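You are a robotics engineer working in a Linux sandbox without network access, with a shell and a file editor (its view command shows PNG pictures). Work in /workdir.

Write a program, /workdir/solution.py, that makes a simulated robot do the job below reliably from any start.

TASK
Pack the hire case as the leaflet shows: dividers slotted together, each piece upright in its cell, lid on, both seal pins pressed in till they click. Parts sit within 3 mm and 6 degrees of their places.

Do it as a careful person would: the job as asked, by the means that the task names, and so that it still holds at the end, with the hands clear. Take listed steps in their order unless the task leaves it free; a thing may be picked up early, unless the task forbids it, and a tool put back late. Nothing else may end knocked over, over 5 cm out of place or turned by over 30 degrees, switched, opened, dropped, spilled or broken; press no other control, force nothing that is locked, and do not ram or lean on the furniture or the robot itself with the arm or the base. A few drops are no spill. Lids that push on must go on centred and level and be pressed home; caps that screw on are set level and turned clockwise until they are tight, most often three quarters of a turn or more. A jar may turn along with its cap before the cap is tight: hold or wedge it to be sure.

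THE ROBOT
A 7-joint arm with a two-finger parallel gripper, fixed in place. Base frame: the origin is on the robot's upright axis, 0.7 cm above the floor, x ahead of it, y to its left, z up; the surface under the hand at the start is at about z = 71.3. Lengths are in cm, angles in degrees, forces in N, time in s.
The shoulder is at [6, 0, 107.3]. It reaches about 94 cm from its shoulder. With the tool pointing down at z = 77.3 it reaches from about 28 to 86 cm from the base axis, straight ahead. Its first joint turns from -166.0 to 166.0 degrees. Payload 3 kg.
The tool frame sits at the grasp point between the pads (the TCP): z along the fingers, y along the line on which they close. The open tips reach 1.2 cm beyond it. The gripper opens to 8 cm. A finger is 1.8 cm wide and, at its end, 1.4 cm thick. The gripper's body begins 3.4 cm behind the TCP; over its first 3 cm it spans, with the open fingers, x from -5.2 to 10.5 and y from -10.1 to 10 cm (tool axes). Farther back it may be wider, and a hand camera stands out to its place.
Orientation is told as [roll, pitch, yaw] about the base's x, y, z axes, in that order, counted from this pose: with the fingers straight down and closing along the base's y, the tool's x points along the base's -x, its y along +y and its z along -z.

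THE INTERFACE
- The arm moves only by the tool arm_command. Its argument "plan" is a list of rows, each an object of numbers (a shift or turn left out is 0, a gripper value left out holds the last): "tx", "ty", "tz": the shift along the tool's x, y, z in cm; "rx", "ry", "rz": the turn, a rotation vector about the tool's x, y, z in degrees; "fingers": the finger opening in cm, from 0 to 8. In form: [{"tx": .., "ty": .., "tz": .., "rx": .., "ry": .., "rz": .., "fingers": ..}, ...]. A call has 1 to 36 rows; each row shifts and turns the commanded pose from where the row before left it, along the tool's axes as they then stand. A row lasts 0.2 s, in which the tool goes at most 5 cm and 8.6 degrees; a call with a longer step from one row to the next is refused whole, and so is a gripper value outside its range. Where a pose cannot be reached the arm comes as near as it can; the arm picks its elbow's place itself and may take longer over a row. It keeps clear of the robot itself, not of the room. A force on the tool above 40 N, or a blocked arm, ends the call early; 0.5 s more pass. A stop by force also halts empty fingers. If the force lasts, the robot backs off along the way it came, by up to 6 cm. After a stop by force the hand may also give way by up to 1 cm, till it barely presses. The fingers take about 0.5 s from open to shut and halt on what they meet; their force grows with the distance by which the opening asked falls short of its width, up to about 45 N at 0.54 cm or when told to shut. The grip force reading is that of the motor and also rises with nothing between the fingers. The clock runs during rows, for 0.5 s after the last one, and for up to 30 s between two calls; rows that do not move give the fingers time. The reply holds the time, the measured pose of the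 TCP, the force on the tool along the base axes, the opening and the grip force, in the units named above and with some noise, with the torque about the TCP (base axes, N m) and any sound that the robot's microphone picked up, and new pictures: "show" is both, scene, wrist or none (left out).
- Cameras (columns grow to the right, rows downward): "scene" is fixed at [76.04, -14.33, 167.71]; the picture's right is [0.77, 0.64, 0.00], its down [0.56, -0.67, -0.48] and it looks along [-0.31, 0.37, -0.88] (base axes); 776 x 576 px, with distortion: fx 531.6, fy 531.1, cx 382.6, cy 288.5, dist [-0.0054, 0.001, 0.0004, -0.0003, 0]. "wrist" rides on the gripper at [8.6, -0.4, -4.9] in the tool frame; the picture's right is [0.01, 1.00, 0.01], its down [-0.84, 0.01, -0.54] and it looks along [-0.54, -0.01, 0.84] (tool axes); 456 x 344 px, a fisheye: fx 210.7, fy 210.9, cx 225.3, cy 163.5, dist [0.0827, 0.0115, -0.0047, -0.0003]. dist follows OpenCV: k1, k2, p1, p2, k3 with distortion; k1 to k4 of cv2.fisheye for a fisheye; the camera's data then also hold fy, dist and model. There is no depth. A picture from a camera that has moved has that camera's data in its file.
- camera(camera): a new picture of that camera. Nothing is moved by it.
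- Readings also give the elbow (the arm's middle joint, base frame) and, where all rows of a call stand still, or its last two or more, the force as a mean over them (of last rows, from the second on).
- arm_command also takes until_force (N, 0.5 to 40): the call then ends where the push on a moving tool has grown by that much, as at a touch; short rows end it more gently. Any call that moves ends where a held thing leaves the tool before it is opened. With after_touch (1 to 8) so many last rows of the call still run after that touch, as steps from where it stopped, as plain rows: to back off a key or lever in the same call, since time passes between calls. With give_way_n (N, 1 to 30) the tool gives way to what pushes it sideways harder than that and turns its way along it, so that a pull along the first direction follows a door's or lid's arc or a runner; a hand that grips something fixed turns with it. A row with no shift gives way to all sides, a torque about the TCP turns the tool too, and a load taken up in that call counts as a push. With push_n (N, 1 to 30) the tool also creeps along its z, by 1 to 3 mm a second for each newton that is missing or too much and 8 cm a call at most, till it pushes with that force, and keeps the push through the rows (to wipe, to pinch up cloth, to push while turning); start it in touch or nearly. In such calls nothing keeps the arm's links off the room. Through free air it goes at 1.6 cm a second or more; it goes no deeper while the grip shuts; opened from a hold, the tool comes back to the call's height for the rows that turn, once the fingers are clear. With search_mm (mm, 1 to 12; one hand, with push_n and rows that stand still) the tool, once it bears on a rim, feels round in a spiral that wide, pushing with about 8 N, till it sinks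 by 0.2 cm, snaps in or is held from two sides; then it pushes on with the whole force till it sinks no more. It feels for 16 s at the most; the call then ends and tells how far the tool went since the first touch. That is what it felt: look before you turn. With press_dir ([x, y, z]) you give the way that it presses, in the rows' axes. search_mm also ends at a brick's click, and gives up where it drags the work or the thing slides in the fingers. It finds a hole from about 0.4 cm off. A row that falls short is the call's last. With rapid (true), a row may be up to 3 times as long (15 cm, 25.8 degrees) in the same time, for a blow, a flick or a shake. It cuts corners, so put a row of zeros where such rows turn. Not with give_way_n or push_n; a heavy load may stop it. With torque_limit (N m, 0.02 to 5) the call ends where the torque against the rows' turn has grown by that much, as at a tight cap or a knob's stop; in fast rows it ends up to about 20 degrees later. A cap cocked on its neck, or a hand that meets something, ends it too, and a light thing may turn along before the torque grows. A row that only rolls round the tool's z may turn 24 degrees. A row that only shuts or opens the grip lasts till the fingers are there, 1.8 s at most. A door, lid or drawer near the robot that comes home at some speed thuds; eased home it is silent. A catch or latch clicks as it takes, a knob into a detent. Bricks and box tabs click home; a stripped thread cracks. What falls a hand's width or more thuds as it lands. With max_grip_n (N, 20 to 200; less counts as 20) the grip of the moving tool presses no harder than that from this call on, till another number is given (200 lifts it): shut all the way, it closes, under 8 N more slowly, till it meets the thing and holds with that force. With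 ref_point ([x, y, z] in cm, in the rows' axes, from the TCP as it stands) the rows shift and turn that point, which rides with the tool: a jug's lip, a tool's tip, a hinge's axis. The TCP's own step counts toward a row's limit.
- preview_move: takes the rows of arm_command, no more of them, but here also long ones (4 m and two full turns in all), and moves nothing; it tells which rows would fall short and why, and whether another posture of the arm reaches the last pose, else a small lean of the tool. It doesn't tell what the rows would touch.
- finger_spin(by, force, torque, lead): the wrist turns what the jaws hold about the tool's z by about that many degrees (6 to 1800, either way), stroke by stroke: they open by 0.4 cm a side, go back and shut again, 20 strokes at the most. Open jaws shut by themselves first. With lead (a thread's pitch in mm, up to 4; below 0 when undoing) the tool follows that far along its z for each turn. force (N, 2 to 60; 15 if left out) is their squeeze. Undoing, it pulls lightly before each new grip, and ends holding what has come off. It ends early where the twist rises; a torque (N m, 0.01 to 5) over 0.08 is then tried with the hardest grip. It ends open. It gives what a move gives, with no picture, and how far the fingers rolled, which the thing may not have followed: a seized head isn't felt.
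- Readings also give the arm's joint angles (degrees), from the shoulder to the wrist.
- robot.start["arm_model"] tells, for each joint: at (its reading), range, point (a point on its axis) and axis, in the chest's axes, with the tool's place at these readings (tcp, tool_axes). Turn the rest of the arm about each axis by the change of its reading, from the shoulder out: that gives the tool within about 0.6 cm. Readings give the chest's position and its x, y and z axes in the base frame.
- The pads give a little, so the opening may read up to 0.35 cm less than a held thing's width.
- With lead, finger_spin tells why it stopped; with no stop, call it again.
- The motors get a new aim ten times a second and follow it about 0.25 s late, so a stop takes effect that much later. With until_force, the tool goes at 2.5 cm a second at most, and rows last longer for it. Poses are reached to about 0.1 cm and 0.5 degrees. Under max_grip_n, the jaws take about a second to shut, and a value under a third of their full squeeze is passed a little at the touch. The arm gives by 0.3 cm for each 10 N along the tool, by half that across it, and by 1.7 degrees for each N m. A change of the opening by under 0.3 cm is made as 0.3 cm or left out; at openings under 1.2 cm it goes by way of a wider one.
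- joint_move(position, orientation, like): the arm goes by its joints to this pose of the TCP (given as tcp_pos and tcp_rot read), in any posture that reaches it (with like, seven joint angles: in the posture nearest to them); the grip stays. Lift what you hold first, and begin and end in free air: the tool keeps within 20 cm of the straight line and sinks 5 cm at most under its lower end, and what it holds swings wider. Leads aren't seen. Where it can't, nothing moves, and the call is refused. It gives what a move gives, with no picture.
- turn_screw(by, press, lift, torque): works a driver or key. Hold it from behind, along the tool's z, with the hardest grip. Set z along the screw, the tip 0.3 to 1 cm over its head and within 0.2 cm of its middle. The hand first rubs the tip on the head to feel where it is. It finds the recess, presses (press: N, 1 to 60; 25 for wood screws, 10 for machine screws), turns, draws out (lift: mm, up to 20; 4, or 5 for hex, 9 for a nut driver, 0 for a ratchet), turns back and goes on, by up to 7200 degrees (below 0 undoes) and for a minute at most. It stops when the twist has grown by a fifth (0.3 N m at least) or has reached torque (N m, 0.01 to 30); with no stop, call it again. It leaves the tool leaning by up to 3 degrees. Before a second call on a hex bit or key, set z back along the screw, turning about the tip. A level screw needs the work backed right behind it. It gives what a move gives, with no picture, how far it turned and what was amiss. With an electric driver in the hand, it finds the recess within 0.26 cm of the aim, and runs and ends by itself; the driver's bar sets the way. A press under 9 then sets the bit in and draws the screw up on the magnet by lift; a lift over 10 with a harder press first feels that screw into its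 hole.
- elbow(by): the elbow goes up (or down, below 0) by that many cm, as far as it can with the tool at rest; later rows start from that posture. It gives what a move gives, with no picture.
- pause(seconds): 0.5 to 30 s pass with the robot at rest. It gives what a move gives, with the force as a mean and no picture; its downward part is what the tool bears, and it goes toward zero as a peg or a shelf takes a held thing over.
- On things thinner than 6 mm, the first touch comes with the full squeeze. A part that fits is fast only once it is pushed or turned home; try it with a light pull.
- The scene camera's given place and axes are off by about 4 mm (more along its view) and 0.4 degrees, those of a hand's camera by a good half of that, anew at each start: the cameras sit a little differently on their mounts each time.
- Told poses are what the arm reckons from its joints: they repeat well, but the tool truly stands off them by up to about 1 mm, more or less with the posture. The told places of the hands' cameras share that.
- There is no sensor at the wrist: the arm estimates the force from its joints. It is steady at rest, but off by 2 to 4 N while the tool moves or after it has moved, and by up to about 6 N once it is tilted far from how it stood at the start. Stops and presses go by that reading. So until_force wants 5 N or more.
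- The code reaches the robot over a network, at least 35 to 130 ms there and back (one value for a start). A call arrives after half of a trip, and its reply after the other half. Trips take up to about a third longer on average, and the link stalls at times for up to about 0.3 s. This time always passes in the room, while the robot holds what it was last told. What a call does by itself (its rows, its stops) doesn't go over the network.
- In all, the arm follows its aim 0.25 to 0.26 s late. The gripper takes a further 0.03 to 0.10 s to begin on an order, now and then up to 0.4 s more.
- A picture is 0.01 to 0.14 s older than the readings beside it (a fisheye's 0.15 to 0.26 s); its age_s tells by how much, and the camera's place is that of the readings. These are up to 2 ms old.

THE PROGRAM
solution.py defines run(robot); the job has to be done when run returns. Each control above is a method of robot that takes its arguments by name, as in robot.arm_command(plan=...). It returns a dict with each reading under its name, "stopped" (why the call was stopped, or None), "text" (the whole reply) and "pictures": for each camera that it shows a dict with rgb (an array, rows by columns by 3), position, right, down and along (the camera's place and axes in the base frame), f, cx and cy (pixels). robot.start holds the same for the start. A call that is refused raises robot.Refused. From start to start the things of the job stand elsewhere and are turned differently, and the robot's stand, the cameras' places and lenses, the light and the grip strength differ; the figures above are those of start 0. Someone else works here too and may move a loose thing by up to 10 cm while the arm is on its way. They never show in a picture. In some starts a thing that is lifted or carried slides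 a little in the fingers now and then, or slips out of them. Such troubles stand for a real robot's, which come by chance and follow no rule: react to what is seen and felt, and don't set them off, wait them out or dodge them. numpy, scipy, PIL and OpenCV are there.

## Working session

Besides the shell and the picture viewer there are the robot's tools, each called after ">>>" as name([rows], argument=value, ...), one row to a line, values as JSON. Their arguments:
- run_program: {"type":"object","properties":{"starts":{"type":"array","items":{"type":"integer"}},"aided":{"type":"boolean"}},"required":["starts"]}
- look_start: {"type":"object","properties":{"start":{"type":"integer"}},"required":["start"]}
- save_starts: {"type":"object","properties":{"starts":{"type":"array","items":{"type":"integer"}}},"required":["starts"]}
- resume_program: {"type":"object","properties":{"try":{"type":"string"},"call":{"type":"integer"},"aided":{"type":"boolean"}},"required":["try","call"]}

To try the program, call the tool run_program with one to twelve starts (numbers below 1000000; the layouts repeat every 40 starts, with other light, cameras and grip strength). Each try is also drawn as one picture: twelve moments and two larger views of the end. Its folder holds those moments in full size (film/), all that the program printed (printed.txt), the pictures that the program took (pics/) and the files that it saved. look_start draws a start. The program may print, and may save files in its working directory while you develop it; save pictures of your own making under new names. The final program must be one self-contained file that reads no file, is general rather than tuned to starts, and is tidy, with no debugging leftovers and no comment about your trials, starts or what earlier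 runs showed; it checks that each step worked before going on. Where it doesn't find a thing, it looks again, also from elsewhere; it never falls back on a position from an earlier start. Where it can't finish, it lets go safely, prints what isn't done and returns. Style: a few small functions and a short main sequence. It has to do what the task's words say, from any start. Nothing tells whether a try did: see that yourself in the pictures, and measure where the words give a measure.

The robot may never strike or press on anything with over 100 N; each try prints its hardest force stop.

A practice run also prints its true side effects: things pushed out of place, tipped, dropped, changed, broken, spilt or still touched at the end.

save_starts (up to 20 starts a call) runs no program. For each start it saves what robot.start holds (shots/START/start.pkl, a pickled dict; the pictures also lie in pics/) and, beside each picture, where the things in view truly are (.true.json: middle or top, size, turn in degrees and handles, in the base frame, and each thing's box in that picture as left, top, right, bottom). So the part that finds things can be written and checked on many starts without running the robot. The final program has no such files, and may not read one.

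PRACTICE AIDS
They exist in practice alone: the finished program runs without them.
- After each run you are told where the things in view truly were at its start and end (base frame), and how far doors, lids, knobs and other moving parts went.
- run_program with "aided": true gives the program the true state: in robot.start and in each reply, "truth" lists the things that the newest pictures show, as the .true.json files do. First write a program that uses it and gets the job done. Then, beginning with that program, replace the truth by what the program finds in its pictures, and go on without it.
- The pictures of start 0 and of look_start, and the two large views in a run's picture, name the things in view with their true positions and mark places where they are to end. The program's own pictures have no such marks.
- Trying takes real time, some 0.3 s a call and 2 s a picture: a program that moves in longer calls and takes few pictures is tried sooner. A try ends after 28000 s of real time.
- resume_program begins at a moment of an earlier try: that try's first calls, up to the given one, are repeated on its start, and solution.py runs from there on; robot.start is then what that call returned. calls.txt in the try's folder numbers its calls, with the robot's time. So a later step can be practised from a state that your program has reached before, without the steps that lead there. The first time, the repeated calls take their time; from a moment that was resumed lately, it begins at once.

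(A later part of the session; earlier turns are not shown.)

>>> run_program(starts=[25,16,5,30,9,22], aided=true)

```text
start 25: the program ran to its end; ended at 670 s after 182 calls; force stops 0; side effects: none; picture: runs/031_start25/film.png
truly, at the start (base frame, cm): long divider middle [27.9, 50.0, 74.7], turned 129.0 degrees; long divider middle [30.0, 51.7, 74.7], turned 129.0 degrees; short divider middle [20.9, 43.9, 74.7], turned 125.0 degrees; short divider middle [23.8, 46.7, 74.7], turned 129.0 degrees; short divider middle [25.9, 48.4, 74.7], turned 129.0 degrees; shot glass middle [62.3, 9.2, 75.7], turned -14.0 degrees; shot glass middle [64.5, -7.5, 75.7], turned -69.0 degrees; shot glass middle [49.9, 14.8, 75.7], turned 155.0 degrees; shot glass middle [41.6, 20.4, 75.7], turned -24.0 degrees; votive glass middle [80.7, -1.3, 75.4], turned -59.0 degrees; votive glass middle [72.3, 13.4, 75.6], turned 104.0 degrees; votive glass middle [79.4, 28.0, 75.4], turned -1.0 degrees; votive glass middle [87.5, 6.8, 75.6], turned 149.0 degrees; sauce pot middle [76.9, 4.7, 75.5], turned 46.0 degrees; sauce pot middle [73.9, -7.4, 75.2], turned -21.0 degrees; sauce pot middle [56.6, 3.6, 75.5], turned 169.0 degrees
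truly, at the end (base frame, cm): long divider middle [27.9, 50.0, 74.7], turned 129.0 degrees; long divider middle [30.0, 51.7, 74.7], turned 129.0 degrees; short divider middle [20.9, 43.9, 74.7], turned 125.0 degrees; short divider middle [23.8, 46.7, 74.7], turned 129.0 degrees; short divider middle [25.9, 48.4, 74.7], turned 129.0 degrees; shot glass middle [62.3, 9.2, 75.7], turned -14.0 degrees; shot glass middle [64.5, -7.5, 75.7], turned -69.0 degrees; shot glass middle [49.9, 14.8, 75.7], turned 155.0 degrees; shot glass middle [41.6, 20.4, 75.7], turned -24.0 degrees; votive glass middle [80.7, -1.3, 75.4], turned -59.0 degrees; votive glass middle [34.3, 35.5, 74.9], turned -40.0 degrees; votive glass middle [79.4, 28.0, 75.4], turned -1.0 degrees; votive glass middle [87.5, 6.8, 75.6], turned 149.0 degrees; sauce pot middle [76.9, 4.7, 75.5], turned 46.0 degrees; sauce pot middle [73.9, -7.4, 75.2], turned -21.0 degrees; sauce pot middle [56.6, 3.6, 75.5], turned 169.0 degrees
cpu 71 calls 183 pics 140

start 16: the program ran to its end; ended at 1709 s after 460 calls; force stops 1, the hardest at 40 N; side effects: none; picture: runs/031_start16/film.png
truly, at the start (base frame, cm): long divider middle [23.2, 48.5, 74.9], turned 131.0 degrees; long divider middle [25.3, 49.3, 74.9], turned 134.0 degrees; short divider middle [17.4, 41.9, 74.9], turned -48.0 degrees; short divider middle [19.4, 45.2, 74.9], turned 131.0 degrees; short divider middle [21.3, 46.8, 74.9], turned 131.0 degrees; shot glass middle [76.7, 1.9, 75.6], turned -175.0 degrees; shot glass middle [34.5, 18.4, 75.6], turned -178.0 degrees; shot glass middle [50.5, -0.4, 75.6], turned -40.0 degrees; shot glass middle [74.0, 18.3, 75.9], turned -83.0 degrees; votive glass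 middle [66.8, -2.2, 75.8], turned 14.0 degrees; votive glass middle [52.8, 10.6, 75.8], turned 3.0 degrees; votive glass middle [65.0, 3.1, 75.8], turned 33.0 degrees; votive glass middle [65.4, 20.0, 75.8], turned -173.0 degrees; sauce pot middle [83.8, 5.6, 75.2], turned -111.0 degrees; sauce pot middle [58.3, -9.2, 75.2], turned -66.0 degrees; sauce pot middle [86.9, 13.1, 75.5], turned -48.0 degrees
truly, at the end (base frame, cm): long divider middle [23.2, 48.5, 74.9], turned 131.0 degrees; long divider middle [25.3, 49.3, 74.9], turned 134.0 degrees; short divider middle [17.4, 41.9, 74.9], turned -48.0 degrees; short divider middle [19.4, 45.2, 74.9], turned 131.0 degrees; short divider middle [21.3, 46.8, 74.9], turned 131.0 degrees; shot glass middle [74.3, 7.5, 75.0], turned -110.0 degrees; shot glass middle [34.5, 18.4, 75.6], turned -178.0 degrees; shot glass middle [50.5, -0.5, 75.6], turned -39.0 degrees; shot glass middle [53.7, 39.5, 76.3], turned -57.0 degrees; votive glass middle [66.8, -2.2, 75.8], turned 14.0 degrees; votive glass middle [45.4, 40.2, 76.2], turned 29.0 degrees; votive glass middle [65.8, 3.3, 75.8], turned 36.0 degrees; votive glass middle [64.9, 21.3, 75.1], turned -178.0 degrees; sauce pot middle [83.8, 5.6, 75.2], turned -111.0 degrees; sauce pot middle [58.3, -9.2, 75.2], turned -66.0 degrees; sauce pot middle [81.8, 14.1, 75.7], turned -51.0 degrees
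cpu 118 calls 461 pics 293

start 5: the program ran to its end; ended at 728 s after 211 calls; force stops 0; side effects: none; picture: runs/031_start5/film.png
truly, at the start (base frame, cm): long divider middle [17.5, 59.8, 74.5], turned 136.0 degrees; long divider middle [19.3, 61.7, 74.5], turned 136.0 degrees; short divider middle [13.8, 52.0, 74.5], turned 130.0 degrees; short divider middle [13.9, 56.0, 74.5], turned -50.0 degrees; short divider middle [14.9, 59.2, 74.5], turned 133.0 degrees; shot glass middle [63.1, 34.7, 75.6], turned -172.0 degrees; shot glass middle [41.4, 25.1, 75.6], turned 41.0 degrees; shot glass middle [69.4, 42.7, 75.6], turned -135.0 degrees; shot glass middle [77.9, 17.7, 75.0], turned 139.0 degrees; votive glass middle [28.9, 36.2, 75.5], turned 45.0 degrees; votive glass middle [65.9, 24.5, 75.5], turned -29.0 degrees; votive glass middle [74.3, 36.5, 75.5], turned 157.0 degrees; votive glass middle [84.1, 28.1, 75.5], turned -85.0 degrees; sauce pot middle [66.0, 9.1, 75.4], turned 144.0 degrees; sauce pot middle [68.8, 17.6, 75.4], turned -39.0 degrees; sauce pot middle [74.3, 23.1, 75.4], turned 67.0 degrees
truly, at the end (base frame, cm): long divider middle [17.5, 59.8, 74.5], turned 136.0 degrees; long divider middle [19.3, 61.7, 74.5], turned 136.0 degrees; short divider middle [13.8, 52.0, 74.5], turned 130.0 degrees; short divider middle [13.9, 56.0, 74.5], turned -50.0 degrees; short divider middle [14.9, 59.2, 74.5], turned 133.0 degrees; shot glass middle [63.6, 33.5, 74.6], turned -143.0 degrees; shot glass middle [41.4, 25.1, 75.6], turned 41.0 degrees; shot glass middle [69.4, 42.7, 75.6], turned -135.0 degrees; shot glass middle [78.0, 17.7, 75.0], turned 139.0 degrees; votive glass middle [28.9, 36.2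, 75.5], turned 45.0 degrees; votive glass middle [41.1, 53.5, 75.8], turned 11.0 degrees; votive glass middle [74.3, 36.5, 75.5], turned 157.0 degrees; votive glass middle [84.1, 28.1, 75.5], turned -85.0 degrees; sauce pot middle [66.0, 9.1, 75.4], turned 144.0 degrees; sauce pot middle [68.8, 17.6, 75.4], turned -39.0 degrees; sauce pot middle [74.3, 23.1, 75.4], turned 67.0 degrees
cpu 61 calls 212 pics 138

start 30: the program ran to its end; ended at 2418 s after 575 calls; force stops 0; side effects: hc pin0 on the floor; picture: runs/031_start30/film.png
truly, at the start (base frame, cm): long divider middle [21.8, 56.2, 73.7], turned 131.0 degrees; long divider middle [23.8, 57.9, 73.7], turned 131.0 degrees; short divider middle [15.9, 51.1, 73.7], turned 131.0 degrees; short divider middle [17.9, 52.8, 73.7], turned 131.0 degrees; short divider middle [19.8, 54.5, 73.7], turned 131.0 degrees; shot glass middle [71.7, 33.1, 74.7], turned 140.0 degrees; shot glass middle [85.5, 16.6, 74.5], turned -98.0 degrees; shot glass middle [59.3, 5.6, 74.7], turned -133.0 degrees; shot glass middle [48.2, 17.6, 74.7], turned 20.0 degrees; votive glass middle [53.7, 2.2, 74.4], turned 9.0 degrees; votive glass middle [82.5, 25.8, 74.4], turned -28.0 degrees; votive glass middle [75.4, 14.0, 74.6], turned -155.0 degrees; votive glass middle [69.4, 20.0, 74.6], turned 157.0 degrees; sauce pot middle [65.6, 25.4, 74.5], turned 115.0 degrees; sauce pot middle [68.8, 9.8, 74.5], turned 153.0 degrees; sauce pot middle [58.0, 17.5, 74.5], turned 161.0 degrees
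truly, at the end (base frame, cm): long divider middle [21.8, 56.2, 73.7], turned 131.0 degrees; long divider middle [23.8, 57.9, 73.7], turned 131.0 degrees; short divider middle [15.9, 51.1, 73.7], turned 131.0 degrees; short divider middle [17.9, 52.8, 73.7], turned 131.0 degrees; short divider middle [19.8, 54.5, 73.7], turned 131.0 degrees; shot glass middle [53.2, 47.3, 75.1], turned 152.0 degrees; shot glass middle [82.0, 19.1, 74.7], turned -101.0 degrees; shot glass middle [59.3, 5.6, 74.7], turned -133.0 degrees; shot glass middle [48.2, 17.6, 74.7], turned 20.0 degrees; votive glass middle [44.8, 47.9, 75.0], turned 51.0 degrees; votive glass middle [82.5, 25.9, 74.4], turned -28.0 degrees; votive glass middle [75.4, 14.0, 74.6], turned -155.0 degrees; votive glass middle [65.9, 21.1, 73.9], turned 74.0 degrees; sauce pot middle [65.2, 27.1, 73.8], turned 162.0 degrees; sauce pot middle [68.8, 9.8, 74.5], turned 153.0 degrees; sauce pot middle [49.3, 51.9, 74.9], turned -172.0 degrees
cpu 95 calls 576 pics 433

start 9: the program ran to its end; ended at 1538 s after 446 calls; force stops 0; side effects: none; picture: runs/031_start9/film.png
truly, at the start (base frame, cm): long divider middle [25.9, 57.0, 73.7], turned 139.0 degrees; long divider middle [27.5, 59.0, 73.7], turned 139.0 degrees; short divider middle [19.2, 51.5, 73.7], turned -29.0 degrees; short divider middle [22.5, 53.2, 73.7], turned 139.0 degrees; short divider middle [23.3, 56.7, 73.7], turned 136.0 degrees; shot glass middle [67.1, 14.6, 74.8], turned -169.0 degrees; shot glass middle [80.5, 24.1, 74.8], turned 109.0 degrees; shot glass middle [61.0, 10.8, 74.5], turned 131.0 degrees; shot glass middle [66.7, 55.4, 74.5], turned 122.0 degrees; votive glass middle [71.7, 9.2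, 74.7], turned 46.0 degrees; votive glass middle [73.9, 37.7, 74.7], turned 61.0 degrees; votive glass middle [54.7, 16.4, 74.4], turned 41.0 degrees; votive glass middle [71.4, 24.3, 74.7], turned 158.0 degrees; sauce pot middle [53.6, 27.9, 74.6], turned 167.0 degrees; sauce pot middle [45.2, 35.9, 74.6], turned -49.0 degrees; sauce pot middle [85.5, 15.4, 74.0], turned -51.0 degrees
truly, at the end (base frame, cm): long divider middle [25.9, 57.0, 73.7], turned 139.0 degrees; long divider middle [27.5, 59.0, 73.7], turned 139.0 degrees; short divider middle [19.2, 51.5, 73.7], turned -29.0 degrees; short divider middle [22.5, 53.2, 73.7], turned 139.0 degrees; short divider middle [23.3, 56.7, 73.7], turned 136.0 degrees; shot glass middle [67.1, 14.6, 74.8], turned -169.0 degrees; shot glass middle [57.8, 52.4, 75.2], turned 142.0 degrees; shot glass middle [61.0, 10.7, 74.5], turned 130.0 degrees; shot glass middle [66.7, 55.4, 74.5], turned 122.0 degrees; votive glass middle [71.7, 9.2, 74.7], turned 47.0 degrees; votive glass middle [49.4, 51.9, 75.1], turned 80.0 degrees; votive glass middle [54.7, 16.4, 74.4], turned 41.0 degrees; votive glass middle [71.5, 25.2, 73.9], turned 179.0 degrees; sauce pot middle [53.3, 56.3, 75.0], turned -175.0 degrees; sauce pot middle [45.2, 35.9, 74.6], turned -49.0 degrees; sauce pot middle [85.5, 15.4, 74.0], turned -51.0 degrees
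cpu 75 calls 447 pics 261

start 22: the program ran to its end; ended at 1298 s after 388 calls; force stops 0; side effects: none; picture: runs/031_start22/film.png
truly, at the start (base frame, cm): long divider middle [30.4, 50.3, 74.5], turned 132.0 degrees; long divider middle [32.3, 52.1, 74.5], turned 132.0 degrees; short divider middle [24.7, 45.2, 74.5], turned 132.0 degrees; short divider middle [26.6, 46.9, 74.5], turned 132.0 degrees; short divider middle [28.5, 48.6, 74.5], turned -47.0 degrees; shot glass middle [43.0, 22.9, 75.5], turned -49.0 degrees; shot glass middle [53.7, 8.2, 75.2], turned -155.0 degrees; shot glass middle [91.0, 13.2, 75.5], turned 50.0 degrees; shot glass middle [64.9, 8.3, 75.5], turned 101.0 degrees; votive glass middle [66.9, -1.5, 75.4], turned 105.0 degrees; votive glass middle [54.1, 19.7, 75.4], turned -8.0 degrees; votive glass middle [93.3, 20.3, 75.1], turned -91.0 degrees; votive glass middle [74.1, 3.5, 75.4], turned 61.0 degrees; sauce pot middle [77.6, 14.9, 75.3], turned 113.0 degrees; sauce pot middle [84.8, 29.1, 74.8], turned -16.0 degrees; sauce pot middle [82.8, 17.7, 75.3], turned 17.0 degrees
truly, at the end (base frame, cm): long divider middle [30.4, 50.3, 74.5], turned 132.0 degrees; long divider middle [32.3, 52.1, 74.5], turned 132.0 degrees; short divider middle [24.7, 45.2, 74.5], turned 132.0 degrees; short divider middle [26.6, 46.9, 74.5], turned 132.0 degrees; short divider middle [28.5, 48.6, 74.5], turned -47.0 degrees; shot glass middle [43.0, 22.9, 75.5], turned -49.0 degrees; shot glass middle [53.7, 8.2, 75.2], turned -155.0 degrees; shot glass middle [91.0, 13.2, 75.5], turned 50.0 degrees; shot glass middle [64.9, 8.3, 75.5], turned 101.0 degrees; votive glass middle [67.2, 15.4, 74.7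], turned 132.0 degrees; votive glass middle [54.1, 19.7, 75.4], turned -8.0 degrees; votive glass middle [93.3, 20.3, 75.1], turned -91.0 degrees; votive glass middle [74.1, 3.5, 75.4], turned 61.0 degrees; sauce pot middle [77.6, 14.9, 75.3], turned 113.0 degrees; sauce pot middle [84.8, 29.1, 74.8], turned -16.0 degrees; sauce pot middle [82.8, 17.7, 75.3], turned 17.0 degrees
cpu 89 calls 389 pics 204
```

```bash
cd /workdir && cat > dev/k.sh <<'E'
#!/bin/bash
# very short cups/pins log
grep -v -E "\]   down|\] case|\] floor|\] cups|\] store|\]   track |unwound|drawn in" /workdir/runs/$1/out.txt | sed -E -e 's/  */ /g' -e 's/ glass| pot//; s/(\.[0-9])[0-9] /\1 /g; s/relook \[[^]]*\]/rl/; s/, /,/g; s/examined/ex/' | cut -c1-${2:-110} | awk '{k=$0; sub(/^\[[0-9]+\] /,"",k); gsub(/\.[0-9]+/,"",k); k=substr(k,1,22); if (seen[k]++<2) print}'
E
chmod +x dev/k.sh; for k in 25 5 22; do echo == $k; dev/k.sh 031_start$k; done
```

```text
== 25
[23] pin [17.5 -6.9 1.02] 179 90 0.91
[25] pin [25.3 1.9 1.59] -39 180 0.37
[27] pin [26.5 -0.5 1.59] -39 180 0.34
[31] pin [ 2.0 11.7 1.04] -180 89 0.87
[51] votive [25.3 -0.2 0. ] 0 grasp [ 68. 49. -30. 26.] 2.6 rl 0.71
[58] DROP votive 0
[58] TROUBLE dropped
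[60] seen [-0.5 0.21] 0.14
[70] ex votive [25.4 0.45] 0 0.2 [(0,51,0.12),(91,112,0.82)]
[72] ends [26.2 -1.3 2.31] 91 112 0.87
[75] pin [17.4 -6.8 1.02] 179 90 1.0
[79] pin [26.8 0.3 1.02] -64 90 0.39
[81] pin [24.9 -1.0 1.58] -39 180 0.35
[84] pin [ 2.1 11.8 1.1 ] 180 90 0.98
[86] votive [26.2 -1.3 2.31] 91 grasp [70. 48. -1. 0.] 2.6 rl 0.81
[91] aside [-16.4 -13.0 2.2 ] [ 51. 44. 75. 182. -0. 0.]
[102] ex votive [-15.7 -15.96] 90 0.8 [(0,51,0.16),(93,-75,0.86)]
[104] ends [-16.3 -13.1 2.3 ] 91 -76 0.81
[106] votive [-16.3 -13.1 2.3 ] 91 grasp [ 44. 2. 1. -31.] 2.6 rl 0.66
[107] TROUBLE a pose is out of reach
[109] seen [-0.3 -0.34] 0.12
[119] ex votive [-15.7 -15.86] 90 0.7 [(0,51,0.11),(93,-75,0.86)]
[121] ends [-16.2 -13.1 2.32] 91 -75 0.81
[124] pin [17.4 -6.8 1.02] 179 90 1.0
[127] pin [ 2.1 11.8 1.14] -179 90 0.94
[129] votive [-16.2 -13.1 2.32] 91 grasp [ 44. 2. 1. -31.] 2.6 rl 0.54
[130] TROUBLE a pose is out of reach
[132] seen [-0.4 -0.2 ] 0.11
[144] ends [-16.3 -13.1 2.32] 91 -75 0.82
[150] pin [ 2.1 11.8 1.16] -179 90 0.98
[153] votive [-16.3 -13.1 2.32] 91 grasp [ 44. 2. 1. -31.] 2.6 rl 0.59
[156] seen [-0.4 0.06] 0.12
[171] pin [17.4 -6.8 1.02] 179 90 0.96
[179] seen [-0.4 -0.53] 0.11
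[179] Stopped because a pose is out of reach. Not done: pieces,lid,seal pins.
cpu 71 calls 183 pics 140
== 5
[22] pin [ 6.8 -12.8 1.01] 61 90 0.89
[24] pin [ -9.9 -13.2 1.01] -53 90 0.93
[44] votive [28.8 -3.5 0. ] 0 grasp [ 65. 128. -32. -25.] 2.6 rl 0.56
[51] DROP votive 0
[51] TROUBLE dropped
[53] seen [-0.4 0.54] 0.16
[63] ex votive [26.4 -3.15] 0 0.2 [(0,44,0.17),(91,-165,0.77)]
[65] ends [30.2 -2.3 2.22] 89 -165 0.74
[68] pin [ -6.6 -19.7 1.13] 106 93 0.4
[70] pin [-10.0 -13.3 1. ] -53 90 0.91
[72] pin [ 6.9 -12.8 1. ] 61 90 0.84
[74] votive [30.2 -2.3 2.22] 89 grasp [ 64. 127. 0. 0.] 2.6 rl 0.89
[79] aside [ 19.6 -14.3 2.2 ] [ 26. 55. 75. -10. 0. 0.]
[90] ex votive [ 21.1 -11.75] 90 0.7 [(0,44,0.16),(91,60,0.86)]
[92] ends [ 19.7 -14.2 2.18] 89 60 0.88
[94] votive [ 19.7 -14.2 2.18] 89 grasp [ 56. 171. 5. 28.] 2.6 rl 0.64
[99] aside [ 25.0 -11.8 0. ] [ 23. 56. 77. 114. -55. -24.]
[110] ex votive [ 25.0 -11.83] 0 0.8 [(0,44,0.38),(87,-58,0.3)]
[112] votive [ 25.0 -11.7 0. ] 0 grasp [56. 38. 0. -0.] 2.6 rl 0.53
[124] seen [-0.0 0.09] 0.57
[126] shot [19.7 1.7 0. ] 0 grasp [ 67. 59. -34. 21.] 2.6 rl 0.3
[126] TROUBLE the shot has moved
[128] seen [0.1 0.65] 0.14
[138] pin [ -7.0 -19.9 1.01] 178 101 0.34
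[140] pin [-10.0 -13.2 1. ] -53 90 0.91
[142] pin [ 7.0 -12.8 1. ] 61 90 0.9
[144] shot [19.7 1.7 0. ] 0 grasp [ 67. 119. -35. -19.] 2.6 rl 0.31
[144] TROUBLE the shot has moved
[146] seen [0.1 0.65] 0.14
[156] pin [ -7.6 -19.6 1.11] -79 79 0.39
[160] pin [ 7.0 -12.8 1. ] 61 90 0.9
[164] seen [-0.3 -0.33] 0.16
[174] pin [ -7.8 -20.0 1.06] -42 83 0.4
[192] pin [ -7.0 -20.2 1.08] -131 102 0.38
[206] DROP shot 0
[206] TROUBLE dropped
[208] seen [ 0.3 -0.4 ] 0.18
[208] Stopped because dropped. Not done: pieces,lid,seal pins.
cpu 61 calls 212 pics 138
== 22
[22] ex shot [ 16.9 -22.88] 9 0.3 [(10,-86,0.48),(91,152,0.18),(170,94,0.24)]
[25] pin [-14.5 -19.5 1.13] 31 89 0.95
[27] pin [ 10.1 -15.0 0.99] -83 90 0.34
[30] pin [ 15.6 -13.8 0.99] -15 90 0.98
[51] ex shot [ 16.9 -22.89] 9 0.3 [(10,-86,0.45),(91,96,0.16),(170,94,0.26)]
[53] votive [ 33.1 -19.5 0. ] 0 grasp [61. 46. 0. -0.] 2.6 rl 0.6
[63] DROP votive 0
[63] TROUBLE dropped
[65] seen [-0.4 0.17] 0.13
[75] ex votive [ 31.3 -19.87] 0 0.3 [(0,48,0.12),(98,-95,0.6)]
[77] ends [ 31.4 -18.0 2.62] 101 -94 0.66
[80] ex shot [ 17. -22.87] 9 0.3 [(9,-87,0.43),(90,-89,0.21),(171,93,0.3)]
[83] pin [-14.5 -19.4 1.11] 30 88 0.97
[86] pin [ 8.0 -13.3 0.98] 68 90 0.33
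[88] pin [ 15.6 -13.8 0.98] -15 90 0.91
[90] votive [ 31.4 -18.0 2.62] 101 grasp [ 58. 40. 20. -23.] 2.6 rl 0.65
[94] TROUBLE the hand has no room
[98] seen [-0.4 0.17] 0.13
[108] ex votive [ 31.4 -19.91] 0 0.3 [(0,48,0.15),(83,85,0.56)]
[110] ends [ 31.0 -23.6 1.55] 79 86 0.63
[117] pin [-14.5 -19.5 1.2] 31 89 0.95
[120] pin [ 8.8 -12.8 0.98] 160 90 0.35
[124] votive [ 31.0 -23.6 1.55] 79 grasp [60. 39. 7. -8.] 2.6 rl 0.82
[132] aside [ 20.7 -10.9 2.2 ] [15. 64. 75. 28. 0. -0.]
[143] ex votive [20.7 -7.99] 90 0.6 [(0,48,0.12),(90,91,0.83)]
[145] ends [ 20.8 -11.0 2.36] 92 91 0.82
[147] votive [ 20.8 -11.0 2.36] 92 grasp [64. 29. -1. 2.] 2.6 rl 0.98
[152] aside [ 20.7 -10.9 2.2 ] [15. 63. 75. 42. -0. 0.]
[163] ex votive [19.9 -8.09] 90 0.8 [(0,48,0.1),(92,105,0.79)]
[165] ends [ 20.7 -10.9 2.41] 93 104 0.81
[167] votive [ 20.7 -10.9 2.41] 93 grasp [63. 42. -2. 2.] 2.6 rl 1.0
[172] aside [ 20.7 -10.9 2.2 ] [14. 64. 75. 14. -0. 0.]
[183] ex votive [21.5 -8.1 ] 90 0.8 [(0,48,0.12),(90,75,0.89)]
[185] ends [ 20.8 -10.9 2.36] 92 75 0.91
[187] votive [ 20.8 -10.9 2.36] 92 grasp [64. 14. -0. 2.] 2.6 rl 1.0
[203] ex votive [20.7 -7.99] 90 0.9 [(0,48,0.13),(90,90,0.82)]
[205] ends [ 20.7 -11. 2.36] 92 90 0.83
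[207] votive [ 20.7 -11. 2.36] 92 grasp [ 64. 208. -10. 19.] 2.6 rl 0.88
[211] TROUBLE the hand has no room
[227] ends [ 20.6 -10.9 2.35] 92 89 0.84
[234] pin [-14.5 -19.4 1.15] 30 88 0.98
[237] pin [ 8.2 -12.5 1.52] -42 180 0.3
[239] pin [ 15.5 -13.8 0.98] -14 90 0.98
[241] votive [ 20.6 -10.9 2.35] 92 grasp [ 64. 207. -10. 20.] 2.6 rl 0.89
[261] ends [ 20.6 -10.9 2.33] 92 89 0.84
[271] pin [ 7.9 -13.2 0.98] 72 90 0.32
[280] aside [ 20.6 -10.9 2.2 ] [ 14. 64. 75. 194. -0. 0.]
[292] ex votive [21.4 -8.08] 90 0.8 [(0,48,0.11),(90,75,0.86)]
[294] ends [ 20.6 -10.8 2.31] 91 75 0.89
[296] votive [ 20.6 -10.8 2.31] 91 grasp [64. 13. -0. 1.] 2.6 rl 1.0
[312] ex votive [19.9 -8.08] 90 0.8 [(0,48,0.1),(92,105,0.8)]
[314] ends [ 20.6 -10.9 2.4 ] 93 105 0.82
[316] votive [ 20.6 -10.9 2.4 ] 93 grasp [63. 42. -2. 2.] 2.6 rl 0.98
[334] ends [ 20.7 -10.8 2.34] 92 90 0.82
[341] aside [ 20.6 -10.9 2.2 ] [ 14. 64. 75. 194. 0. -0.]
[353] ex votive [21.4 -8.08] 90 0.8 [(0,48,0.12),(90,74,0.9)]
[355] ends [ 20.6 -10.8 2.35] 92 74 0.9
[375] ends [ 20.8 -10.8 2.34] 92 91 0.83
[385] Stopped because the hand has no room. Not done: pieces,lid,seal pins.
cpu 89 calls 389 pics 204
```

```bash
cd /workdir && wc -l src/*.py && ls runs | tail -30
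```

```text
   383 src/a_base.py
   142 src/a_fit.py
   118 src/b_case.py
   191 src/c_cups.py
   215 src/d_parts.py
   306 src/e_bench.py
    65 src/f_case.py
   284 src/g_dividers.py
   176 src/h_cups.py
    59 src/i_lid.py
   134 src/j_pins.py
    45 src/z_main.py
  2118 total
027_start1
027_start17
027_start2
027_start7
028_start16
028_start25
028_start30
028_start5
029_start16
029_start25
029_start30
029_start5
030_start0
030_start1
030_start11
030_start2
030_start21
030_start22
030_start23
030_start24
030_start4
030_start7
030_start8
030_start9
031_start16
031_start22
031_start25
031_start30
031_start5
031_start9
```

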